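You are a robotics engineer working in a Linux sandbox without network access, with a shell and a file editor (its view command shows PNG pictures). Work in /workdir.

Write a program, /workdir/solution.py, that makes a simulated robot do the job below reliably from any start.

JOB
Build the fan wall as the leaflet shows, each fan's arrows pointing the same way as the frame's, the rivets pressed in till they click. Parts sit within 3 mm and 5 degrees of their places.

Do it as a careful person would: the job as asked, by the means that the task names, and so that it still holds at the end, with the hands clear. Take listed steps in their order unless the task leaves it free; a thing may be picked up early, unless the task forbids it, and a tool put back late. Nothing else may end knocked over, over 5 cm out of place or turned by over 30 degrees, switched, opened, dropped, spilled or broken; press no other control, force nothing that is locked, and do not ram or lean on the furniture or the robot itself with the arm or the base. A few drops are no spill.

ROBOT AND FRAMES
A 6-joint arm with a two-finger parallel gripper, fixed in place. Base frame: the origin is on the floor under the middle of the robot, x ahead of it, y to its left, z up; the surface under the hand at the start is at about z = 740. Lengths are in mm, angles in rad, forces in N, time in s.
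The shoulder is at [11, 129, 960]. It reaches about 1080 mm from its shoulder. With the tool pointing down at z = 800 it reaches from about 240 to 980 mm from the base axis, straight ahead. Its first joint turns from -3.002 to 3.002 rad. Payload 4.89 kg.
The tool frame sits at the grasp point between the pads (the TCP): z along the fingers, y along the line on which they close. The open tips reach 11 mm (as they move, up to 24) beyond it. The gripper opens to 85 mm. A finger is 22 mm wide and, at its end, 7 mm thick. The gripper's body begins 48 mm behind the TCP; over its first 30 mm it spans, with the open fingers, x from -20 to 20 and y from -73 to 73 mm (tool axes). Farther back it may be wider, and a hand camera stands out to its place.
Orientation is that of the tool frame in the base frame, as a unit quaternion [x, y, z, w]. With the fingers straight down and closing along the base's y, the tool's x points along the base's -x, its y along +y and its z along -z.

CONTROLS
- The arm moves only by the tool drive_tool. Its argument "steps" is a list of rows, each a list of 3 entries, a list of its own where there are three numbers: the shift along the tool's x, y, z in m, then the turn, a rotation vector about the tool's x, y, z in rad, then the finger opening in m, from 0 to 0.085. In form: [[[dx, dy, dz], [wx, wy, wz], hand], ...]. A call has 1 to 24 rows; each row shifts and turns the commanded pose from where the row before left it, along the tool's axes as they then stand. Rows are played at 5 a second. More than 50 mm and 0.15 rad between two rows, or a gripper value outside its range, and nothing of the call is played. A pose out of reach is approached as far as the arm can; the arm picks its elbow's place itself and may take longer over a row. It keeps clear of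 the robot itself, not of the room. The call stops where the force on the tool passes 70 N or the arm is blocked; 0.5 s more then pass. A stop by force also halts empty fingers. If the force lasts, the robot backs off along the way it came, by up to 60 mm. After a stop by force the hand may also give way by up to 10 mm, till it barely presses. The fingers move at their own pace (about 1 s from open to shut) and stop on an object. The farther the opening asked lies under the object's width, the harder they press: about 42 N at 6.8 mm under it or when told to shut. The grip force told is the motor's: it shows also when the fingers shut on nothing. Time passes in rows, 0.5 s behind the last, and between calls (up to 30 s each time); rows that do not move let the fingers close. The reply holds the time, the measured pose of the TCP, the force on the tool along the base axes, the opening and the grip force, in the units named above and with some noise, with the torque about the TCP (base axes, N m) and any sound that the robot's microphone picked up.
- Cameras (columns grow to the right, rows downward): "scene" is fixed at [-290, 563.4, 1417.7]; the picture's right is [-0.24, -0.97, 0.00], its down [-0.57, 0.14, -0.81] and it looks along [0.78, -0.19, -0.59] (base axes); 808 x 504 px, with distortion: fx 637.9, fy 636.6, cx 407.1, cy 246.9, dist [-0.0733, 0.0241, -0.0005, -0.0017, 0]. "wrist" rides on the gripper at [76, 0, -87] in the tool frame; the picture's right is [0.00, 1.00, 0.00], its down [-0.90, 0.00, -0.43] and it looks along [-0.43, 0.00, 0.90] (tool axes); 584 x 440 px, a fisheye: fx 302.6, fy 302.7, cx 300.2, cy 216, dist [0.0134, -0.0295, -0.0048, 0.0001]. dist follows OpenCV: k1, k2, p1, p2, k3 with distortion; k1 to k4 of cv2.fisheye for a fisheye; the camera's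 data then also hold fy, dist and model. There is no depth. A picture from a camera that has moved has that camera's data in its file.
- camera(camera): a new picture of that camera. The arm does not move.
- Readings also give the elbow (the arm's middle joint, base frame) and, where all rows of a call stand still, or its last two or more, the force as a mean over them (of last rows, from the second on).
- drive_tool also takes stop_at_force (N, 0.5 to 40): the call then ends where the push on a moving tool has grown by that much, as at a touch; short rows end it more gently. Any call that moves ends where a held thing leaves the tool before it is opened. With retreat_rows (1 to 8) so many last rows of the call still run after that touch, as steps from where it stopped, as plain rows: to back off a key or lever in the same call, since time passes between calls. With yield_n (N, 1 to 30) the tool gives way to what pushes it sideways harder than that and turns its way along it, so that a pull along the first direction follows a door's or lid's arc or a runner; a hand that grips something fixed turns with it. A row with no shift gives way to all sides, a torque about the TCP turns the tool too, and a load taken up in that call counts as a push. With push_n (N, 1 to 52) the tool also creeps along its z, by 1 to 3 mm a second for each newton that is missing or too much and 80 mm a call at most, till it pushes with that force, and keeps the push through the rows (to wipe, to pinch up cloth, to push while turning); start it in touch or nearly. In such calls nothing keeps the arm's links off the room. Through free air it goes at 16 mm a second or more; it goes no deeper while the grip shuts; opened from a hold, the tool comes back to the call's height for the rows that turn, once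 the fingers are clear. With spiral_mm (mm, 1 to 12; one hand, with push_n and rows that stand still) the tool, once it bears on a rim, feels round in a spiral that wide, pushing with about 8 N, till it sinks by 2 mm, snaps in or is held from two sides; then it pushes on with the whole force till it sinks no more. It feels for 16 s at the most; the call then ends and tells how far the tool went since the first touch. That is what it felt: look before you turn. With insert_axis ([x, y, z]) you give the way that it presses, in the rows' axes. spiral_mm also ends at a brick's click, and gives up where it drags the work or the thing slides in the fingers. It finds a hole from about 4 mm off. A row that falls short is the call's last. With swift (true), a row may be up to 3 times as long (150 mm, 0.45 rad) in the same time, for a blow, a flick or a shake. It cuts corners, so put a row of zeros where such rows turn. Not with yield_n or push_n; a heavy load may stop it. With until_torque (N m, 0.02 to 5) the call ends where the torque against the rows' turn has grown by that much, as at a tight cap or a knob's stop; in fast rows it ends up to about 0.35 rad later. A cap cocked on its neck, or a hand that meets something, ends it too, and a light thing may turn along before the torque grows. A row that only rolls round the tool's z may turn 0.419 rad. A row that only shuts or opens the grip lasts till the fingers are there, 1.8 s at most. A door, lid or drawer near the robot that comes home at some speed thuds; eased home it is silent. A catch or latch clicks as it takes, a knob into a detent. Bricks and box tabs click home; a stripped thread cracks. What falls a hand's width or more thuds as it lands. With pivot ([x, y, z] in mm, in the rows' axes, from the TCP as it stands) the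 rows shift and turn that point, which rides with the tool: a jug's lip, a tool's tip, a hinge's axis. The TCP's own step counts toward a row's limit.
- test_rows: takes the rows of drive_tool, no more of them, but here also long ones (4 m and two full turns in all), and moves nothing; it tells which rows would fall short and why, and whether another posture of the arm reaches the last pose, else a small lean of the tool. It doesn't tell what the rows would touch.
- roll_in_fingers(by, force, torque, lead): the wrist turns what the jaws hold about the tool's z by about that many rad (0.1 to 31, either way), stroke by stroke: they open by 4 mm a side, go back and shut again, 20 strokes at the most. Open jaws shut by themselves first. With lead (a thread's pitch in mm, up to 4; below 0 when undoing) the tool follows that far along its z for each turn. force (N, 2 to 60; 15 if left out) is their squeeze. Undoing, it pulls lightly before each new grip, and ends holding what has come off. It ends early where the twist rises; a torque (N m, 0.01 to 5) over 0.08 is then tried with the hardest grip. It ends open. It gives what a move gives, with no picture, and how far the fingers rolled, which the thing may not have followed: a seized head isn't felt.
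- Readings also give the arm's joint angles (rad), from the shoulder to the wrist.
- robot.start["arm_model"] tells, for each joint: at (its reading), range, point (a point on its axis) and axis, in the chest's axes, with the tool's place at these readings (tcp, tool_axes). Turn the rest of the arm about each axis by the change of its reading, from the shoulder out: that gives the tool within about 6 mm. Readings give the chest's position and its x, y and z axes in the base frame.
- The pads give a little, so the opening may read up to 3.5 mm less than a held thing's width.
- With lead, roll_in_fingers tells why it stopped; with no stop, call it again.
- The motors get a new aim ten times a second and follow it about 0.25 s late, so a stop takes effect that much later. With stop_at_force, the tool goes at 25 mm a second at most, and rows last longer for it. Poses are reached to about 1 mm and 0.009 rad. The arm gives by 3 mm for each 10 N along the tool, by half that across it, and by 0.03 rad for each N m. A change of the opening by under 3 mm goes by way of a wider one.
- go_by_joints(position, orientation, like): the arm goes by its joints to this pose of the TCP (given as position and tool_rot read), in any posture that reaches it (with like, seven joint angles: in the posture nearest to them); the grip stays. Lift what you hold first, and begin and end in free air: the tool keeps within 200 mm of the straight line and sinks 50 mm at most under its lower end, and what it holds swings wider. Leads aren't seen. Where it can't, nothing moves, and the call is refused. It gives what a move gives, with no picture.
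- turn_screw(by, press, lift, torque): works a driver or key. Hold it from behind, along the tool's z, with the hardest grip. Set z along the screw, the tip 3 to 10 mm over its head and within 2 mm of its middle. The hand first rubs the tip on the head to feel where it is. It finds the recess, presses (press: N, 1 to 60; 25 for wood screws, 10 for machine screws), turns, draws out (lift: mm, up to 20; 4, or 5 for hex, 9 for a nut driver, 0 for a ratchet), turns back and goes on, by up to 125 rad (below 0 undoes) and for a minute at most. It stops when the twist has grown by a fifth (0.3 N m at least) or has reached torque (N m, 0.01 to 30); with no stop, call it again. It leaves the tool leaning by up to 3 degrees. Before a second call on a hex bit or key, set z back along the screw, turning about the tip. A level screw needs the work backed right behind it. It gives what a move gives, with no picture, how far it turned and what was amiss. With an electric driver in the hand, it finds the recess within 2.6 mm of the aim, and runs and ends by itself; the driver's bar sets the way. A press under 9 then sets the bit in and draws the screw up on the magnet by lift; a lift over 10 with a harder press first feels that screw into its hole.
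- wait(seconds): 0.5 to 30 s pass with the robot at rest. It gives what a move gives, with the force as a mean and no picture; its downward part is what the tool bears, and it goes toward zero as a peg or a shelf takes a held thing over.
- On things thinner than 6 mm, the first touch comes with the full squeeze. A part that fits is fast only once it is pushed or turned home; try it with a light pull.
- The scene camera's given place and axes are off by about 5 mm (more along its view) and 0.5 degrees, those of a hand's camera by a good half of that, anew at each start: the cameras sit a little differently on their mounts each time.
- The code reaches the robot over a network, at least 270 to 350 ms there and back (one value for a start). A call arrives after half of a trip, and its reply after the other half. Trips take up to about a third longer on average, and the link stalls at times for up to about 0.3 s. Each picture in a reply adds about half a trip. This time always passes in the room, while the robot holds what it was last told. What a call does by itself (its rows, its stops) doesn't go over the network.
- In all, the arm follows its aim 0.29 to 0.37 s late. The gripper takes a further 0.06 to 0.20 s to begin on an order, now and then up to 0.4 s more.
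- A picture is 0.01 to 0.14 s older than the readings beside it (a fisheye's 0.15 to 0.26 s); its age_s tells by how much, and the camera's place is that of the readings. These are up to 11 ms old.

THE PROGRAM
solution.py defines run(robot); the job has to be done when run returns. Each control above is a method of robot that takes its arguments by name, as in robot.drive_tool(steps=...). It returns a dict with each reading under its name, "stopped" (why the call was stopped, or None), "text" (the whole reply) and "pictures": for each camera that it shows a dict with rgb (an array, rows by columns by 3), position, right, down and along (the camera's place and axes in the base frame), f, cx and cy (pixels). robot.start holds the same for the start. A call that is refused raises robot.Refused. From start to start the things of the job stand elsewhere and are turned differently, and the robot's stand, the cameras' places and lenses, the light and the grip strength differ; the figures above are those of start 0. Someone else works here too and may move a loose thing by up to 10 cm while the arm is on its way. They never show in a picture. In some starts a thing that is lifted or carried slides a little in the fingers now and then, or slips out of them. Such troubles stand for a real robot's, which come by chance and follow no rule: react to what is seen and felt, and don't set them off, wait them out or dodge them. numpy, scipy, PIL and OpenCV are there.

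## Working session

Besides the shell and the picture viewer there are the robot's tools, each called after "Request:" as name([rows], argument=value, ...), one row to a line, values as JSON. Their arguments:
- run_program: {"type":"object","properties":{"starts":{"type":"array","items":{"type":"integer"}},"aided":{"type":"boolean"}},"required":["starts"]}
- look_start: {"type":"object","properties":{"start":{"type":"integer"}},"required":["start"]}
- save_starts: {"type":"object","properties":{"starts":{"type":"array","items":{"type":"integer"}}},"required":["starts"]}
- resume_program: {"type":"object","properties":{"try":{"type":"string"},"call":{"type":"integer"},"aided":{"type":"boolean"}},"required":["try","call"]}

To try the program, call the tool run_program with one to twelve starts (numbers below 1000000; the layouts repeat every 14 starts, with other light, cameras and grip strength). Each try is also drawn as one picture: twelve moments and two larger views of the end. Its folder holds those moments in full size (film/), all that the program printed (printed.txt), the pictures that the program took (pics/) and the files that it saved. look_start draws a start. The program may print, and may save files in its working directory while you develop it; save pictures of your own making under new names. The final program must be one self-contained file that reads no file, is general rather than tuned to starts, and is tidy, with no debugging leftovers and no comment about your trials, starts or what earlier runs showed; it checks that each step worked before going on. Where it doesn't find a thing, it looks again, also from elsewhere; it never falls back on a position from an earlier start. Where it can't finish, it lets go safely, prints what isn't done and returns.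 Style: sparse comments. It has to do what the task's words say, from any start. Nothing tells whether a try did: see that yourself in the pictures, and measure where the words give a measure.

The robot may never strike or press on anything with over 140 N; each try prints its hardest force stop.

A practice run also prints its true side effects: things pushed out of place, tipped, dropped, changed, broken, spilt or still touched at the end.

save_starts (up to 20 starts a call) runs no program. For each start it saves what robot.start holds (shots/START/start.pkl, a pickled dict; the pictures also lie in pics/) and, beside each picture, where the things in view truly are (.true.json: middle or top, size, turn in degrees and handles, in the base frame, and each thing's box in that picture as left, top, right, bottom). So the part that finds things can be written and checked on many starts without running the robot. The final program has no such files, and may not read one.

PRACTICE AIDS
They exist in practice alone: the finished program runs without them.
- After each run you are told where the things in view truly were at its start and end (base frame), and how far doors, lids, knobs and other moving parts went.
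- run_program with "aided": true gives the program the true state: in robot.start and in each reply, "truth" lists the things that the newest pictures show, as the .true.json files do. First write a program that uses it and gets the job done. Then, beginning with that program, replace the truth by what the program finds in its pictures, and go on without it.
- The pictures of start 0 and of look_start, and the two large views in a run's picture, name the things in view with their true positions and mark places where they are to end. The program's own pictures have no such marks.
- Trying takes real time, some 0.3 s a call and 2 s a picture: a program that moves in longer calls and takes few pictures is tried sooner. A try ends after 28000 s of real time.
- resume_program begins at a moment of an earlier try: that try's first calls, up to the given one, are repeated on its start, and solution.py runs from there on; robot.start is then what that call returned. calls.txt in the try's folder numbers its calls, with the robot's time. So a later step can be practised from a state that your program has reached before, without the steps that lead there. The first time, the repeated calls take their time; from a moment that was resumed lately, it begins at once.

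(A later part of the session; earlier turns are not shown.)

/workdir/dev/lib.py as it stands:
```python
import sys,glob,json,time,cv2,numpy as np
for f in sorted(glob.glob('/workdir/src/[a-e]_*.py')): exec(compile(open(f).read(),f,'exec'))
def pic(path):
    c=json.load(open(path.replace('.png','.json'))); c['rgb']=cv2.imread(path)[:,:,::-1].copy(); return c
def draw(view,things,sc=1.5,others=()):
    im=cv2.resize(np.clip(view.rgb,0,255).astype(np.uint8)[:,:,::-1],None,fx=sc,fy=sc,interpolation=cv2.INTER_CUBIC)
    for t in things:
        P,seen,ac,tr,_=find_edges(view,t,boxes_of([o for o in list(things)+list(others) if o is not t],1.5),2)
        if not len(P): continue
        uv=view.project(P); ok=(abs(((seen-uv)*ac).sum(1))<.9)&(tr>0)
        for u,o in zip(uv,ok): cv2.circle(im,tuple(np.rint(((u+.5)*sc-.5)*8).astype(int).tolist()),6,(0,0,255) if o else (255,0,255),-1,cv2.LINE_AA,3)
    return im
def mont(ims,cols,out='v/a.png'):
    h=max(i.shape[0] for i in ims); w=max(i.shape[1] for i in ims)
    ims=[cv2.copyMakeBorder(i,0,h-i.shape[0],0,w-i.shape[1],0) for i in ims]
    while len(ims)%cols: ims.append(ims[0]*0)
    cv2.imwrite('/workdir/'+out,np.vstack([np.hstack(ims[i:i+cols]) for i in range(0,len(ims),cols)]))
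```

Request:
run_program(starts=[1,3,5,0], aided=true)

```text
start 1: the program ran to its end; ended at 404 s after 202 calls; force stops 0; side effects: fw guard1 is still touched; picture: runs/014_start1/film.png
truly, at the start (base frame, mm): fan frame middle [460.0, 620.0, 787.0], turned 134.0 degrees; bay fan middle [526.0, 755.0, 780.0], turned 28.0 degrees; finger guard middle [694.0, 499.0, 794.0], turned -58.0 degrees; bay fan middle [263.0, 873.0, 780.0], turned -1.0 degrees; finger guard middle [732.0, 523.0, 794.0], turned -58.0 degrees; bay fan middle [394.0, 961.0, 780.0], turned -166.0 degrees; finger guard middle [770.0, 547.0, 794.0], turned -58.0 degrees; top rail middle [415.0, 509.0, 758.0], turned -40.0 degrees; push rivet middle [922.0, 545.0, 748.0], turned 173.0 degrees; push rivet middle [582.0, 645.0, 748.0], turned -64.0 degrees; push rivet middle [621.0, 452.0, 748.0], turned 39.0 degrees; push rivet middle [710.0, 390.0, 748.0], turned -27.0 degrees
truly, at the end (base frame, mm): fan frame middle [460.0, 620.0, 787.0], turned 134.0 degrees; bay fan middle [520.0, 541.0, 784.0], turned 134.0 degrees; finger guard middle [694.0, 499.0, 794.0], turned -58.0 degrees; bay fan middle [451.0, 611.0, 784.0], turned 134.0 degrees; finger guard middle [478.0, 501.0, 908.0], turned -46.0 degrees; bay fan middle [382.0, 681.0, 784.0], turned 134.0 degrees; finger guard middle [770.0, 547.0, 794.0], turned -58.0 degrees; top rail middle [415.0, 509.0, 758.0], turned -40.0 degrees; push rivet middle [922.0, 545.0, 748.0], turned 173.0 degrees; push rivet middle [582.0, 645.0, 748.0], turned -64.0 degrees; push rivet middle [621.0, 452.0, 748.0], turned 39.0 degrees; push rivet middle [710.0, 390.0, 748.0], turned -27.0 degrees; guard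 rack middle [732.0, 523.0, 749.0], turned -58.0 degrees; rivet holder middle [661.0, 308.0, 753.0], turned -45.0 degrees; leaflet middle [717.0, 818.0, 873.0], turned -47.0 degrees
guard 1 guard 1 is out of reach
guard 1 no clear way
guard 1 no clear way
guard 1 no clear way
Could not withdraw: no clear way
Not done: guard 1, guard 2, guard 3, the top rail, rivet 1, rivet 2, rivet 3, rivet 4

start 3: the program ran to its end; ended at 599 s after 306 calls; force stops 0; side effects: fw guard1 is still touched; picture: runs/014_start3/film.png
truly, at the start (base frame, mm): fan frame middle [554.0, 512.0, 787.0], turned -45.0 degrees; bay fan middle [493.0, 855.0, 780.0], turned -15.0 degrees; finger guard middle [761.0, 291.0, 794.0], turned -32.0 degrees; bay fan middle [269.0, 595.0, 780.0], turned 39.0 degrees; finger guard middle [785.0, 330.0, 794.0], turned -32.0 degrees; bay fan middle [369.0, 737.0, 780.0], turned 136.0 degrees; finger guard middle [809.0, 368.0, 794.0], turned -32.0 degrees; top rail middle [430.0, 417.0, 758.0], turned 138.0 degrees; push rivet middle [956.0, 425.0, 748.0], turned 157.0 degrees; push rivet middle [829.0, 467.0, 748.0], turned -116.0 degrees; push rivet middle [804.0, 175.0, 748.0], turned -51.0 degrees; push rivet middle [572.0, 273.0, 748.0], turned 178.0 degrees; rivet holder middle [697.0, 202.0, 753.0], turned -45.0 degrees; guard rack middle [785.0, 330.0, 749.0], turned -32.0 degrees
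truly, at the end (base frame, mm): fan frame middle [554.0, 512.0, 787.0], turned -45.0 degrees; bay fan middle [632.0, 452.0, 784.0], turned -45.0 degrees; finger guard middle [475.0, 572.0, 792.0], turned -45.0 degrees; bay fan middle [494.0, 589.0, 784.0], turned -45.0 degrees; finger guard middle [484.0, 441.0, 906.0], turned -45.0 degrees; bay fan middle [563.0, 520.0, 784.0], turned -45.0 degrees; top rail middle [430.0, 417.0, 758.0], turned 138.0 degrees; push rivet middle [956.0, 425.0, 748.0], turned 157.0 degrees; push rivet middle [829.0, 467.0, 748.0], turned -116.0 degrees; push rivet middle [572.0, 273.0, 748.0], turned 178.0 degrees; rivet holder middle [697.0, 202.0, 753.0], turned -45.0 degrees; guard rack middle [785.0, 330.0, 749.0], turned -32.0 degrees; leaflet middle [810.0, 704.0, 873.0], turned -42.0 degrees
fan 2 stopped in row 15: the held thing left t
fan 2 the fan has slipped out
fan 2 stopped in row 2: the held thing left th
guard 2 guard 2 is out of reach
guard 2 no clear way
guard 2 no clear way
guard 2 no clear way
Could not withdraw: no clear way
Not done: guard 2, guard 3, the top rail, rivet 1, rivet 2, rivet 3, rivet 4

start 5: the program ran to its end; ended at 494 s after 279 calls; force stops 0; side effects: fw rail is still touched; picture: runs/014_start5/film.png
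truly, at the start (base frame, mm): fan frame middle [510.0, 683.0, 787.0], turned -36.0 degrees; bay fan middle [172.0, 882.0, 780.0], turned 179.0 degrees; finger guard middle [735.0, 328.0, 794.0], turned -36.0 degrees; bay fan middle [153.0, 740.0, 780.0], turned -180.0 degrees; finger guard middle [761.0, 364.0, 794.0], turned -36.0 degrees; bay fan middle [367.0, 915.0, 780.0], turned -60.0 degrees; finger guard middle [787.0, 401.0, 794.0], turned -36.0 degrees; top rail middle [378.0, 541.0, 758.0], turned -47.0 degrees; push rivet middle [505.0, 511.0, 748.0], turned 44.0 degrees; push rivet middle [602.0, 443.0, 748.0], turned -2.0 degrees; push rivet middle [689.0, 471.0, 748.0], turned 5.0 degrees; push rivet middle [552.0, 326.0, 748.0], turned 95.0 degrees; rivet holder middle [661.0, 308.0, 753.0], turned -45.0 degrees; guard rack middle [761.0, 364.0, 749.0], turned -36.0 degrees
truly, at the end (base frame, mm): fan frame middle [510.0, 683.0, 787.0], turned -37.0 degrees; bay fan middle [518.0, 693.0, 784.0], turned -37.0 degrees; finger guard middle [502.0, 671.0, 792.0], turned -37.0 degrees; bay fan middle [440.0, 751.0, 784.0], turned -37.0 degrees; finger guard middle [423.0, 730.0, 792.0], turned -37.0 degrees; bay fan middle [596.0, 634.0, 784.0], turned -37.0 degrees; finger guard middle [581.0, 613.0, 792.0], turned 143.0 degrees; top rail middle [518.0, 692.0, 876.0], turned 144.0 degrees; push rivet middle [505.0, 511.0, 748.0], turned 44.0 degrees; push rivet middle [602.0, 443.0, 748.0], turned -2.0 degrees; push rivet middle [689.0, 471.0, 748.0], turned 5.0 degrees; push rivet middle [552.0, 326.0, 748.0], turned 95.0 degrees; leaflet middle [743.0, 787.0, 873.0], turned -38.0 degrees; rivet holder middle [661.0, 308.0, 753.0], turned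 -45.0 degrees; guard rack middle [761.0, 364.0, 749.0], turned -36.0 degrees
the top rail the top rail is out of reach
the top rail no clear way
the top rail no clear way
the top rail no clear way
Could not withdraw: no clear way
Not done: the top rail, rivet 1, rivet 2, rivet 3, rivet 4

start 0: the program ran to its end; ended at 487 s after 271 calls; force stops 0; side effects: fw rail is still touched; picture: runs/014_start0/film.png
truly, at the start (base frame, mm): fan frame middle [498.0, 481.0, 787.0], turned -42.0 degrees; bay fan middle [258.0, 613.0, 780.0], turned -109.0 degrees; finger guard middle [750.0, 186.0, 794.0], turned -21.0 degrees; bay fan middle [470.0, 725.0, 780.0], turned 57.0 degrees; finger guard middle [766.0, 228.0, 794.0], turned -21.0 degrees; bay fan middle [531.0, 622.0, 780.0], turned -30.0 degrees; finger guard middle [782.0, 270.0, 794.0], turned -21.0 degrees; top rail middle [389.0, 399.0, 758.0], turned -50.0 degrees; push rivet middle [549.0, 247.0, 748.0], turned -109.0 degrees; push rivet middle [569.0, 174.0, 748.0], turned -168.0 degrees; push rivet middle [717.0, 411.0, 748.0], turned 71.0 degrees; push rivet middle [893.0, 369.0, 748.0], turned 105.0 degrees; rivet holder middle [661.0, 166.0, 753.0], turned -45.0 degrees; guard rack middle [766.0, 228.0, 749.0], turned -21.0 degrees
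truly, at the end (base frame, mm): fan frame middle [499.0, 481.0, 787.0], turned -42.0 degrees; bay fan middle [434.0, 556.0, 784.0], turned -42.0 degrees; finger guard middle [416.0, 536.0, 792.0], turned 138.0 degrees; bay fan middle [579.0, 425.0, 784.0], turned -42.0 degrees; finger guard middle [562.0, 405.0, 792.0], turned 138.0 degrees; bay fan middle [507.0, 491.0, 784.0], turned -42.0 degrees; finger guard middle [489.0, 471.0, 792.0], turned -42.0 degrees; top rail middle [507.0, 491.0, 876.0], turned -42.0 degrees; push rivet middle [549.0, 247.0, 748.0], turned -109.0 degrees; push rivet middle [569.0, 174.0, 748.0], turned -168.0 degrees; push rivet middle [717.0, 411.0, 748.0], turned 71.0 degrees; push rivet middle [893.0, 369.0, 748.0], turned 105.0 degrees; leaflet middle [769.0, 640.0, 873.0], turned -41.0 degrees; rivet holder middle [661.0, 166.0, 753.0], turned -45.0 degrees; guard rack middle [766.0, 228.0, 749.0], turned -21.0 degrees
the top rail the top rail is out of reach
the top rail no clear way
the top rail no clear way
the top rail no clear way
Could not withdraw: no clear way
Not done: the top rail, rivet 1, rivet 2, rivet 3, rivet 4
```

```bash
cd /workdir; for s in 1 5; do echo "--- $s"; tail -32 runs/014_start$s/log.txt | cut -c1-220; done
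```

```text
--- 1
  plan guard(0) q0.83 [732.4, 522.5, 794.5] truth[0.6, 0.4, -0.5] tilt 0 w 5 cost 0.0 z [-0.0, -0.0, -1.0] None
  travel 0 short 0.0 to [732.4, 522.6, 927.6]
    24  at [731.5, 522.9, 928.9] err [-0.9, 0.3, 1.3] [3.6, 2.5, -3.9] F [-0.7, 0.0, -1.3] M [2.0, 0.0, 0.0] w 54.5
    1  at [731.5, 522.9, 929.1] err [-0.9, 0.3, 1.5] [5.4, 1.5, 5.0] F [0.3, -0.5, -0.3] M [3.0, 2.0, 0.0] w 54.5
    2  at [731.5, 522.9, 929.1] err [-0.9, 0.3, 1.5] [5.4, 1.5, 3.2] F [0.3, -0.4, 0.6] M [2.0, 3.0, -2.0] w 54.5
  look 28 t 374.3 w 24.5
  confirm guard(0) q0.86 [733.1, 522.1, 794.5] truth[-0.0, 0.8, -0.5] tilt 0 moved 0.8 0
    3  at [731.7, 522.8, 886.8] err [-1.3, 0.7, 2.2] [-4.5, 0.2, 0.1] F [-0.1, 0.3, 0.0] M [0.0, 0.0, 4.0] w 24.5
  look 29 t 377.8 w 24.5
  confirm guard(0) q0.86 [732.9, 522.7, 794.5] truth[0.1, 0.3, -0.5] tilt 0 moved 0.6 0
  confirm guard(0) q0.83 [733.0, 522.5, 794.5] truth[0.1, 0.4, -0.5] tilt 0 moved 0.1 0
    2  at [734.1, 522.2, 883.7] err [-0.3, 0.3, 1.3] [-4.3, 0.1, -1.8] F [0.4, 0.1, -0.3] M [1.0, 3.0, 1.0] w 24.5
    1  at [733.0, 522.2, 884.7] err [-0.5, -0.0, 1.6] [-4.3, 0.1, -1.8] F [0.3, -0.1, 0.5] M [-3.0, -3.0, -3.0] w 24.5
    8 {'stop_at_force': 7} at [733.9, 523.4, 854.3] err [0.5, 0.7, 1.3] [-4.3, 0.1, -1.8] F [0.2, -0.3, -0.2] M [2.0, -2.0, -1.0] w 24.5
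    2  at [732.9, 521.3, 852.7] err [0.4, -0.6, 1.4] [-4.3, 0.1, -1.8] F [0.1, -0.3, 0.3] M [2.0, 0.0, 0.0] w 24.5
    1  at [732.8, 523.3, 853.1] err [0.3, 0.3, 1.9] [-4.3, 0.1, -1.8] F [0.3, -0.3, -0.5] M [0.0, 0.0, -2.0] w 24.5
    1  at [732.8, 523.3, 853.0] err [0.2, 0.8, 2.1] [-4.3, 0.1, -1.8] F [0.1, -0.2, -0.6] M [-2.0, 3.0, -2.0] w 24.5
    1  at [732.7, 522.2, 851.7] err [0.0, -0.0, 1.0] [-4.3, 0.1, -1.8] F [-0.7, -0.5, 0.0] M [1.0, -2.0, -2.0] w 24.5
    1  at [732.6, 522.2, 851.7] err [-0.2, -0.2, 0.6] [-4.3, 0.1, -1.8] F [-0.7, 0.4, 0.5] M [2.0, 0.0, 2.0] w 24.5
    1  at [732.6, 522.2, 851.7] err [-0.3, -0.4, 0.2] [-4.3, 0.1, -1.8] F [-0.6, 0.0, 0.5] M [-1.0, -2.0, 3.0] w 24.5
    5 {'stop_at_force': 25} at [733.8, 523.1, 872.9] err [0.9, 0.5, 1.4] [-4.3, 0.1, -1.8] F [0.6, 1.4, 0.6] M [0.0, 1.0, 2.0] w 4.7
== guard 1
  travel 0 short 0.0 to [479.3, 500.2, 964.2]
    12  at [479.2, 499.9, 978.8] err [-0.1, -0.3, 1.9] [1.4, 1.3, 2.4] F [-0.9, 0.1, 0.3] M [-1.0, -1.0, 0.0] w 4.7
    2  at [479.1, 500.9, 966.8] err [-0.2, 0.6, 2.6] [1.4, 1.4, 2.5] F [-0.9, 0.1, -0.5] M [0.0, 0.0, 0.0] w 4.7
  look 30 t 402.9 w 4.7
  hold guard(90) q0.95 [473.1, 506.2, 899.3] truth[5.9, -5.3, 8.7] tilt 0 shift [-0.0, 0.1, 0.5] [0.3, 1569.7, 0.5]
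  confirm frame(0) q0.93 [461.1, 619.1, 787.2] truth[-0.1, 0.8, -0.2] tilt 0 moved 0.4 0
!! guard 1 is out of reach
!! no clear way
!! no clear way
!! no clear way
--- 5
    3  at [582.4, 614.0, 910.2] err [0.4, 0.4, 0.8] [0.3, -2.3, 3.7] F [0.0, -0.6, -0.6] M [-4.0, -1.0, 1.0] w 17.9
  look 36 t 457.9 w 17.9
  offset 0.0 guard(0) q0.86 [580.7, 614.0, 792.4] truth[0.5, -0.4, -0.4] tilt 0 26 off [-0.0, -0.1, -0.0]
== the top rail
  plan top rail(0) q0.90 [378.8, 541.3, 758.0] truth[-0.6, 0.4, -0.0] tilt 0 w 14 cost 0.0 z [0.0, -0.0, -1.0] None
  travel 0 short 0.0 to [378.7, 541.3, 854.1]
    23  at [379.2, 540.2, 894.4] err [0.5, -1.2, 0.4] [-0.8, -1.8, 1.7] F [-0.3, 1.0, -0.2] M [-2.0, 3.0, -1.0] w 17.9
    2  at [380.8, 540.8, 854.5] err [2.1, -0.5, 0.4] [1.8, -0.7, -0.9] F [0.0, 0.0, 0.3] M [0.0, 1.0, -1.0] w 17.9
  look 37 t 468.9 w 37.9
  confirm top rail(0) q0.91 [378.7, 541.1, 758.0] truth[-0.6, 0.5, -0.0] tilt 0 moved 0.2 0
    3  at [379.4, 539.3, 811.4] err [0.7, -1.9, 0.3] [1.8, -0.7, -1.3] F [0.5, 0.6, -0.1] M [-2.0, 2.0, 1.0] w 37.9
  look 38 t 472.1 w 37.9
  confirm top rail(0) q0.89 [378.4, 541.5, 758.0] truth[-0.3, 0.2, -0.0] tilt 0 moved 0.5 0
  confirm top rail(0) q0.90 [378.6, 541.4, 758.0] truth[-0.5, 0.3, -0.0] tilt 0 moved 0.2 0
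    2  at [377.9, 542.4, 810.6] err [0.1, -0.8, 0.0] [-0.7, -1.8, -1.5] F [-0.6, 0.2, 0.5] M [0.0, -2.0, -3.0] w 37.9
    1  at [379.0, 541.4, 811.8] err [0.6, -0.9, 0.8] [1.9, -0.7, -1.5] F [0.4, 0.2, -0.4] M [0.0, -1.0, -2.0] w 37.9
    8 {'stop_at_force': 7} at [377.9, 541.3, 781.4] err [0.0, -1.0, 1.1] [1.9, -0.7, -1.5] F [-0.1, -0.7, -0.4] M [-1.0, -1.0, 1.0] w 37.9
    2  at [379.2, 541.4, 779.8] err [0.7, -0.9, 1.8] [1.9, -0.7, -1.5] F [0.6, -0.4, -0.3] M [-5.0, 2.0, -1.0] w 37.9
    1  at [378.2, 541.2, 778.6] err [0.2, -1.1, 1.2] [1.9, -0.7, -1.5] F [0.1, -0.2, -0.4] M [1.0, -5.0, 3.0] w 37.9
    5 {'stop_at_force': 25} at [378.7, 541.3, 799.2] err [0.7, -1.0, 1.8] [1.9, -0.7, -1.5] F [-0.7, 0.1, -2.2] M [0.0, -1.0, -1.0] w 13.4
== the top rail
  travel 0 short 0.0 to [517.9, 693.7, 896.6]
    24  at [504.7, 679.7, 910.5] err [-0.4, -0.3, 1.8] [-0.0, -1.0, 2.9] F [-0.5, 0.9, -2.3] M [4.0, 1.0, 0.0] w 13.4
    3  at [518.0, 692.8, 909.9] err [0.1, -0.9, 1.2] [-1.5, 1.6, 1.8] F [0.0, -0.1, -1.6] M [1.0, 0.0, -1.0] w 13.4
    2  at [517.8, 692.6, 896.8] err [-0.0, -1.2, 0.1] [-2.1, -0.3, 3.7] F [0.4, -0.5, -2.3] M [-1.0, 0.0, -2.0] w 13.4
  look 39 t 493.9 w 13.4
  hold top rail(180) q1.00 [517.8, 692.7, 849.9] truth[0.4, -0.0, 26.1] tilt 0 shift [-0.0, -0.1, -9.9] [-3141.6, -2.3, 3.5]
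  confirm frame(0) q0.91 [510.6, 683.9, 786.9] truth[-0.4, -0.2, 0.1] tilt 0 moved 0.3 0
!! the top rail is out of reach
!! no clear way
!! no clear way
!! no clear way
```

```bash
cd /workdir; for s in 3 0; do echo "--- $s"; grep -E "==|!!|plan|askew|hold |entry|seated|offset|press|>>" runs/014_start$s/log.txt | cut -c1-200; done
```

```text
--- 3
== fan 1
  plan fan(0) q0.99 [270.2, 594.6, 780.0] truth[-0.3, 0.8, 0.0] tilt 0 w 38 cost 0.0 z [0.0, 0.0, -1.0] None
== fan 1
  hold fan(0) q0.73 [493.9, 590.1, 888.1] truth[-0.1, 0.4, 0.9] tilt 0 shift [-0.3, -0.5, 0.1] [-3.5, 1.2, -0.9]
  entry (0, 0) True left 72.8
  seated, left 0.3 0
== fan 1
  offset 0.0 fan(0) q0.90 [494.2, 589.2, 782.9] truth[-0.4, 0.2, 1.2] tilt 0 70 off [0.3, -0.8, -0.8]
== fan 2
  plan fan(0) q0.99 [369.6, 737.1, 780.0] truth[0.2, 0.3, 0.0] tilt 0 w 38 cost 0.0 z [0.0, 0.0, -1.0] None
== fan 2
   >> ['heard: thud', 'stopped in row 15: the held thing left the tool; the commanded pose is now the measured one']
!! stopped in row 15: the held thing left the tool; the commanded pose is now the measured one
== fan 2
  plan fan(0) q0.89 [413.3, 690.1, 780.0] truth[0.6, 0.3, 0.0] tilt 0 w 38 cost 0.0 z [0.0, -0.0, -1.0] None
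== fan 2
  hold fan(0) q0.76 [563.0, 520.8, 888.6] truth[-0.2, 0.5, 0.4] tilt 0 shift [-0.1, -0.3, 0.6] [-4.1, 3.3, -0.7]
  entry (0, 0) True left 73.3
  seated, left 35.9 0
!! the fan has slipped out
   >> ['stopped in row 2: the held thing left the tool; the commanded pose is now the measured one']
!! stopped in row 2: the held thing left the tool; the commanded pose is now the measured one
  askew fan(askew 0) q0.91 [563.1, 520.6, 784.1] truth[0.7, 0.8, 0.0] tilt 0
  stock fan(askew 0) q0.91 [563.1, 520.6, 784.1] truth[0.7, 0.8, 0.0] tilt 0
== fan 2
  plan fan(askew 0) q0.91 [563.1, 520.6, 784.1] truth[0.7, 0.8, 0.0] tilt 0 w 38 cost 0.0 z [-0.0, -0.0, -1.0] None
  confirm fan(askew 1) q0.89 [563.5, 521.2, 783.0] truth[0.3, 0.1, 1.1] tilt 0 moved 1.3 0
  confirm fan(askew 1) q0.83 [563.6, 521.3, 783.6] truth[0.2, 0.1, 0.4] tilt 0 moved 0.6 0
  confirm fan(askew 1) q0.85 [563.5, 521.4, 783.6] truth[0.3, 0.0, 0.5] tilt 0 moved 0.1 0
== fan 2
  hold fan(askew 0) q0.85 [562.6, 520.5, 863.8] truth[1.1, -0.1, 0.2] tilt 0 shift [-0.1, -0.5, 24.6] [-2.9, 0.4, 0.2]
  entry (0, 0) True left 73.4
  seated, left 0.9 0
== fan 2
  offset 0.0 fan(0) q0.89 [563.1, 520.0, 782.6] truth[0.7, 0.4, 1.4] tilt 0 68 off [-0.0, -0.9, -1.0]
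== fan 3
  plan fan(0) q0.98 [493.3, 855.3, 780.0] truth[0.4, 0.1, 0.1] tilt 0 w 80 cost 3.2 z [0.1, 0.3, -1.0] [283.3, 825.3, 780.0]
== fan 3
  hold fan(0) q0.87 [283.4, 826.6, 808.3] truth[-0.7, -1.2, 0.8] tilt 0 shift [-0.9, -0.4, 0.8] [0.5, -0.3, -1.3]
== fan 3
  plan fan(0) q0.98 [283.3, 825.3, 780.0] truth[-0.6, 0.1, 29.1] tilt 0 w 38 cost 0.0 z [0.0, 0.0, -1.0] None
== fan 3
  hold fan(0) q0.78 [631.5, 451.5, 886.9] truth[0.2, -0.0, 1.1] tilt 0 shift [-0.5, -0.2, 0.6] [0.6, 4.5, 0.4]
  entry (0, 0) True left 73.1
  seated, left -0.1 0
== fan 3
  offset 0.0 fan(0) q0.89 [632.9, 452.4, 783.0] truth[-0.2, 0.0, 1.0] tilt 0 68 off [-0.1, 0.7, -0.6]
== guard 1
  plan guard(0) q0.81 [761.3, 291.8, 794.5] truth[0.4, -0.3, -0.5] tilt 0 w 5 cost 0.0 z [0.0, 0.0, -1.0] None
== guard 1
  hold guard(0) q0.68 [414.8, 512.4, 904.7] truth[-0.2, -0.1, 0.3] tilt 0 shift [-0.8, -0.3, 0.6] [-2.3, -1.6, 0.7]
  entry (0, 0) True left 72.9
  seated, left 0.1 0
== guard 1
  offset 0.0 guard(0) q0.86 [475.7, 571.5, 792.0] truth[-0.0, 0.9, 0.1] tilt 0 27 off [0.5, 0.3, -0.3]
== guard 2
  plan guard(0) q0.76 [785.0, 330.3, 794.5] truth[0.7, 0.1, -0.5] tilt 0 w 5 cost 0.0 z [-0.0, 0.0, -1.0] None
== guard 2
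  hold guard(180) q0.88 [484.5, 441.4, 887.7] truth[0.3, 0.0, 18.3] tilt 0 shift [-0.7, -0.3, 1.2] [1.6, 3139.1, -3.3]
!! guard 2 is out of reach
!! no clear way
!! no clear way
!! no clear way
--- 0
== fan 1
  plan fan(0) q0.88 [258.8, 613.8, 780.0] truth[0.1, -0.2, 0.1] tilt 0 w 38 cost 0.0 z [0.0, -0.0, -1.0] None
== fan 1
  hold fan(0) q0.82 [433.2, 555.2, 885.1] truth[0.7, -0.6, -0.1] tilt 0 shift [-0.5, -0.1, 4.9] [1.2, 2.9, -2.7]
  entry (0, 0) True left 73.2
  seated, left -0.6 0
== fan 1
  offset 0.0 fan(0) q0.90 [434.1, 556.6, 783.1] truth[0.8, -0.0, 0.9] tilt 0 70 off [0.1, 0.6, -1.3]
== fan 2
  plan fan(0) q0.90 [531.5, 622.4, 780.0] truth[0.4, 0.2, 0.1] tilt 0 w 38 cost 0.0 z [0.0, 0.0, -1.0] None
== fan 2
  hold fan(0) q0.79 [508.6, 491.6, 889.6] truth[0.3, -1.1, 0.5] tilt 0 shift [-0.7, -0.1, 0.0] [1.2, 0.4, -3.4]
  entry (0, 0) True left 72.1
  seated, left -0.6 0
== fan 2
  offset 0.0 fan(0) q0.88 [507.5, 491.7, 783.3] truth[0.4, -0.2, 0.8] tilt 0 66 off [0.2, 1.0, -1.2]
== fan 3
  plan fan(0) q0.92 [471.1, 725.7, 780.0] truth[-0.2, -0.2, 0.1] tilt 0 w 38 cost 0.0 z [0.0, 0.0, -1.0] None
== fan 3
  hold fan(0) q0.83 [581.6, 425.0, 889.7] truth[-0.6, 0.6, 0.3] tilt 0 shift [-1.0, -0.2, 0.3] [-5.8, 0.3, 3.6]
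  entry (0, 0) True left 73.6
  seated, left -0.5 0
== fan 3
  offset 0.0 fan(0) q0.90 [580.2, 424.7, 783.2] truth[-0.3, 0.8, 0.8] tilt 0 70 off [-0.2, -0.8, -1.2]
== guard 1
  plan guard(0) q0.73 [750.8, 186.5, 794.5] truth[0.1, 0.1, -0.5] tilt 0 w 5 cost 0.0 z [-0.0, -0.0, -1.0] None
== guard 1
  hold guard(0) q0.81 [359.6, 473.5, 904.8] truth[0.3, 0.1, 0.2] tilt 0 shift [-0.4, -0.1, 0.5] [-1.5, -2.9, -1.5]
  entry (0, 0) True left 73.8
  seated, left -2.8 0
== guard 1
  offset 0.0 guard(0) q0.83 [417.1, 536.6, 792.5] truth[-0.2, 0.0, -0.5] tilt 0 24 off [0.5, 0.1, -0.4]
== guard 2
  plan guard(0) q0.84 [782.7, 271.0, 794.5] truth[0.2, -0.5, -0.5] tilt 0 w 5 cost 0.0 z [0.0, 0.0, -1.0] None
== guard 2
  hold guard(0) q0.81 [430.6, 409.7, 902.4] truth[0.3, -0.1, 0.6] tilt 0 shift [-0.6, -0.2, 4.2] [-1.5, -1.0, -1.8]
  entry (0, 0) True left 73.3
  seated, left -0.8 0
== guard 2
  offset 0.0 guard(0) q0.84 [490.0, 471.4, 792.4] truth[-0.0, 0.2, -0.4] tilt 0 25 off [0.4, 0.2, -0.5]
== guard 3
  plan guard(0) q0.80 [766.9, 228.8, 794.5] truth[-0.0, -0.2, -0.5] tilt 0 w 5 cost 0.0 z [0.0, 0.0, -1.0] None
== guard 3
  hold guard(0) q0.81 [506.2, 342.8, 906.0] truth[0.7, -0.2, 0.0] tilt 0 shift [-0.3, -0.1, 0.5] [-1.3, -3.2, -1.4]
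  entry (0, 0) True left 73.2
  seated, left -0.4 0
== guard 3
  offset 0.0 guard(0) q0.86 [562.8, 405.7, 791.7] truth[0.1, -0.2, 0.3] tilt 0 26 off [0.2, -0.3, -1.2]
== the top rail
  plan top rail(0) q0.79 [389.6, 398.9, 758.0] truth[0.3, 0.7, 0.0] tilt 0 w 14 cost 0.0 z [0.0, -0.0, -1.0] None
== the top rail
  hold top rail(180) q1.00 [507.3, 492.1, 850.6] truth[0.5, -0.6, 25.4] tilt 0 shift [0.0, -0.1, -10.2] [-3141.5, 1.6, -10.7]
!! the top rail is out of reach
!! no clear way
!! no clear way
!! no clear way
```

```bash
cd /workdir; cat dev/holds.py dev/show.py; ls runs; ls runs/014_start1 runs/014_start1/pics | head -30; sed -n '/^== fan 2/,/^== fan 3/p' runs/014_start3/log.txt | tail -62 | cut -c1-190
```

```text
exec(open('/workdir/dev/show.py').read().split("\nif __name__")[0])
names={'fan':'bay fan','guard':'finger guard','top rail':'top rail','rivet':'push rivet'}
for d in sorted(sum((glob.glob('runs/'+a) for a in sys.argv[1:]),[])):
    L,F=load(d)
    for l in L:
        if l['held'] is None: continue
        v,T,_=state(d,l['n']); p=T[l['held']]; O=[t for t in T if t is not p]; ax=v.tool[:3,:3]
        out=[]
        for sp in ((.2,.2,.2,.002,.002,.002),(2,.3,2,.004,.04,.004)):
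            t=Thing(p.rest,p.T); fit([v],t,sp,O,ax,(7,5,3,2,2) if sp[0]>1 else (3,2,2)); out.append(t)
        c=apply(p.T,(0,0,{'rivet':-9.25,'guard':8.5,'top rail':18}.get(p.shape.name,0)))
        u=min([u for u in l['truth'] if u['name']==names[p.shape.name]] or [None],key=lambda u:u and norm(c-u['centre']))
        print(d[5:],l['n'],p.shape.name,'tight %.2f free %.2f n %d'%(out[0].share,out[1].share,out[1].support),np.round((out[1].T-p.T)[:3,3]@ax,1),round(1000*rotvec(out[1].T[:3,:3]@p.T[:3,:3].T)@ax[:,1]),'| true',u and np.round((u['centre']-c)@ax,1),u and u['tilt'],'%.1f'%np.degrees(np.arccos(min(1,p.T[2,2]))))
exec(open('/workdir/dev/lib.py').read())
import pickle
SH={s.name:s for s in (FRAME,FAN,GUARD,RAIL,RIVET,RACK,HOLDER,LEAFLET)}
def load(d):
    L=[]; f=open(d+'/looks.pkl','rb')
    while True:
        try: L.append(pickle.load(f))
        except EOFError: break
    F=[p for p in sorted(glob.glob(d+'/pics/*wrist.png'),key=lambda p:int(p.split('/')[-1].split('_')[0])) if '/000_' not in p]
    return L,F
def state(d,n):
    L,F=load(d); l=L[n-1]; m=Mount(); m.fix=l['fix']; v=View(pic(F[n-1]),m,l['w'])
    T=[Thing(SH[x[0]] if isinstance(x[0],str) else RESTS[x[0]].shape,x[1],len(x)>3 and x[3]) for x in l['things']]
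    for t,x in zip(T,l['things']): t.slot=x[2] and next(y for y in SLOTS if y.name==x[2])
    return v,T,l
if __name__=='__main__':
    sc=float(sys.argv[1]); ims=[]; d=None; raw=False
    for a in sys.argv[2:]:
        if a=='raw': raw=True; continue
        if not a.isdigit(): d=glob.glob('runs/'+a)[0]; continue
        v,T,l=state(d,int(a)); im=draw(v,[] if raw else T,sc); cv2.putText(im,d[5:]+' '+a,(5,15),0,.5,(0,255,255),1); ims.append(im)
    mont(ims,min(len(ims),int(3.3/sc)))
002_start1
003_start0
004_start0
005_start0
006_start0
007_start0
008_start0
009_start15
009_start16
009_start17
009_start18
009_start19
009_start20
009_start21
009_start22
009_start24
009_start25
009_start26
009_start27
010_start0
010_start2
011_start0
011_start2
012_start0
012_start2
013_start1
013_start3
013_start4
013_start5
014_start0
014_start1
014_start3
014_start5
runs/014_start1:
calls.txt
film
film.png
log.txt
looks.pkl
pics
printed.txt
solution.py

runs/014_start1/pics:
000_scene.json
000_scene.png
000_wrist.json
000_wrist.png
003_scene.json
003_scene.png
008_wrist.json
008_wrist.png
013_wrist.json
013_wrist.png
018_wrist.json
018_wrist.png
023_wrist.json
023_wrist.png
028_wrist.json
028_wrist.png
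033_wrist.json
033_wrist.png
038_wrist.json
  seated, left 35.9 0
!! the fan has slipped out
   >> ['stopped in row 2: the held thing left the tool; the commanded pose is now the measured one']
    2  at [562.8, 521.1, 852.0] err [-0.2, 0.3, -30.6] [-2.1, 1.3, 4.0] F [0.0, -0.9, -0.4] M [3.0, 0.0, 3.0] w 0.0
!! stopped in row 2: the held thing left the tool; the commanded pose is now the measured one
    2  at [562.8, 521.1, 886.7] err [-0.0, -0.1, -0.3] [1.8, -0.8, 0.0] F [-0.3, 0.2, 0.9] M [3.0, 2.0, -3.0] w 0.0
  travel 0 short 0.0 to [590.0, 494.7, 975.3]
    4  at [589.7, 494.3, 974.8] err [-0.3, -0.4, -0.5] [-2.5, 1.3, -4.2] F [-0.4, 0.6, -0.3] M [-2.0, 1.0, -1.0] w 85.2
    2  at [589.7, 494.4, 974.8] err [-0.3, -0.3, -0.5] [-2.5, 1.3, -4.2] F [-0.3, 0.3, -0.8] M [-1.0, -1.0, 1.0] w 85.2
  look 26 t 314.4 w 85.2
  travel 0 short 0.0 to [410.9, 485.8, 920.1]
    8  at [410.5, 485.7, 920.7] err [-0.4, -0.1, 0.7] [0.4, -4.0, 0.6] F [0.0, 0.5, -0.6] M [2.0, 0.0, -1.0] w 85.2
    2  at [410.6, 485.8, 920.5] err [-0.3, -0.0, 0.5] [-0.6, -1.5, 0.6] F [-0.6, -0.1, -0.2] M [2.0, 2.0, -2.0] w 85.2
  look 27 t 320.1 w 85.2
  travel 0 short 0.0 to [429.9, 649.3, 890.2]
    8  at [429.7, 649.6, 891.1] err [-0.2, 0.3, 0.8] [-0.7, 0.4, -2.1] F [-0.1, -0.2, 0.8] M [0.0, 0.0, -2.0] w 85.2
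    2  at [429.7, 649.6, 890.9] err [-0.2, 0.3, 0.6] [-0.4, 1.1, -1.4] F [-0.5, 0.3, -0.6] M [2.0, -2.0, 1.0] w 85.2
  look 28 t 325.7 w 85.2
  travel 0 short 0.0 to [571.9, 530.0, 978.0]
    19  at [572.2, 529.8, 978.2] err [0.4, -0.2, 0.2] [2.2, 0.4, 1.2] F [0.6, -0.5, -0.7] M [2.0, 0.0, -4.0] w 85.2
    2  at [572.1, 529.8, 978.2] err [0.3, -0.2, 0.3] [0.2, -0.4, -0.3] F [0.0, 0.4, 0.8] M [0.0, 1.0, -2.0] w 85.2
  look 29 t 333.6 w 85.2
  confirm frame(0) q0.94 [554.7, 512.2, 786.7] truth[0.1, 0.2, 0.4] tilt 0 moved 0.1 0
  confirm top rail(0) q0.73 [430.5, 417.6, 758.0] truth[0.3, -0.2, 0.1] tilt 0 moved 0.2 0
  askew fan(askew 0) q0.91 [563.1, 520.6, 784.1] truth[0.7, 0.8, 0.0] tilt 0
  stock fan(askew 0) q0.91 [563.1, 520.6, 784.1] truth[0.7, 0.8, 0.0] tilt 0
== fan 2
  plan fan(askew 0) q0.91 [563.1, 520.6, 784.1] truth[0.7, 0.8, 0.0] tilt 0 w 38 cost 0.0 z [-0.0, -0.0, -1.0] None
  travel 0 short 0.0 to [563.5, 520.7, 887.4]
    14  at [563.5, 520.9, 887.1] err [-0.0, 0.1, -0.4] [3.0, -0.3, -3.5] F [-0.3, 0.1, -0.9] M [-1.0, -1.0, 0.0] w 85.2
    2  at [563.6, 520.9, 887.1] err [0.1, 0.1, -0.3] [3.1, -0.3, -3.5] F [-0.3, 0.2, 0.3] M [-2.0, 1.0, 0.0] w 85.2
  look 30 t 368.2 w 58.2
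  confirm fan(askew 1) q0.89 [563.5, 521.2, 783.0] truth[0.3, 0.1, 1.1] tilt 0 moved 1.3 0
    3  at [563.6, 520.1, 842.9] err [-0.4, 0.0, -0.5] [2.1, 1.6, -4.4] F [0.8, -0.8, -0.1] M [-1.0, 0.0, 1.0] w 58.2
  look 31 t 371.5 w 58.2
  confirm fan(askew 1) q0.83 [563.6, 521.3, 783.6] truth[0.2, 0.1, 0.4] tilt 0 moved 0.6 0
  confirm fan(askew 1) q0.85 [563.5, 521.4, 783.6] truth[0.3, 0.0, 0.5] tilt 0 moved 0.1 0
    2  at [564.0, 520.1, 844.1] err [-0.3, -0.2, -0.3] [1.3, -1.6, -5.0] F [0.5, 0.6, -0.2] M [-1.0, 0.0, 1.0] w 58.2
    8 {'stop_at_force': 7} at [563.8, 521.0, 814.4] err [-0.2, 0.0, 0.1] [1.3, -1.6, -5.0] F [0.3, 0.4, 0.0] M [2.0, 0.0, -2.0] w 58.2
    2  at [563.8, 520.9, 811.4] err [-0.0, 0.0, -0.5] [1.3, -1.6, -5.0] F [-0.7, -0.3, 0.5] M [0.0, 2.0, 0.0] w 58.2
    5 {'stop_at_force': 25} at [563.8, 520.5, 831.0] err [-0.0, -0.4, -0.9] [1.3, -1.6, -5.0] F [1.1, 0.5, -2.0] M [1.0, 2.0, 3.0] w 37.8
== fan 2
  travel 0 short 0.0 to [563.3, 520.5, 916.5]
    6  at [563.4, 520.1, 937.7] err [0.1, -0.4, -0.1] [2.2, 1.2, -4.2] F [-0.2, -0.2, -1.7] M [-1.0, 0.0, -3.0] w 37.8
    2  at [563.4, 520.5, 916.2] err [0.1, -0.0, -0.3] [4.8, 2.2, -3.4] F [0.0, 0.8, -2.3] M [3.0, 4.0, 3.0] w 37.8
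  look 32 t 387.2 w 37.8
  hold fan(askew 0) q0.85 [562.6, 520.5, 863.8] truth[1.1, -0.1, 0.2] tilt 0 shift [-0.1, -0.5, 24.6] [-2.9, 0.4, 0.2]
  confirm frame(0) q0.87 [554.6, 512.4, 786.7] truth[0.2, 0.0, 0.4] tilt 0 moved 0.2 0
    2  at [563.4, 521.5, 920.8] err [0.1, 0.3, -0.6] [4.2, 0.5, -5.5] F [-0.2, -0.7, -0.9] M [2.0, 2.0, 2.0] w 37.8
    1  at [563.3, 520.5, 921.2] err [-0.1, -0.0, -0.4] [4.2, 0.5, -5.5] F [-1.4, 0.4, -0.8] M [-1.0, 2.0, 1.0] w 37.8
    9 {'stop_at_force': 5} at [563.1, 520.6, 909.5] err [-0.3, 0.1, -0.0] [5.7, 4.2, -2.9] F [-0.5, 2.4, -1.4] M [9.0, 0.0, 4.0] w 37.8
  entry (0, 0) True left 73.4
    20 {'stop_at_force': 10} at [563.5, 521.0, 837.0] err [0.1, 0.5, 5.9] [3.1, 3.1, -2.9] F [-0.7, 0.7, 1.5] M [10.0, 11.0, 6.0] w 37.8
    2 {'stop_at_force': 10} at [563.6, 521.0, 837.0] err [0.2, 0.5, 5.9] [3.9, 5.0, -2.9] F [0.2, 0.8, 1.3] M [9.0, 6.0, 1.0] w 37.8
  seated, left 0.9 0
    2  at [563.4, 521.1, 837.3] err [-0.0, 0.6, -0.7] [-0.6, 4.7, -2.9] F [-0.8, -0.5, -1.6] M [5.0, 4.0, 4.0] w 37.8
    2  at [563.4, 520.4, 857.4] err [-0.0, -0.1, -0.6] [2.7, -3.2, -2.9] F [0.3, -0.3, 0.0] M [4.0, -3.0, 2.0] w 54.4
== fan 2
    3  at [563.6, 520.9, 903.7] err [0.2, 0.4, 0.7] [2.7, -3.2, -2.9] F [0.4, 1.0, 0.1] M [1.0, 4.0, 4.0] w 54.4
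  look 33 t 409.2 w 54.4
  offset 0.0 fan(0) q0.89 [563.1, 520.0, 782.6] truth[0.7, 0.4, 1.4] tilt 0 68 off [-0.0, -0.9, -1.0]
== fan 3
```

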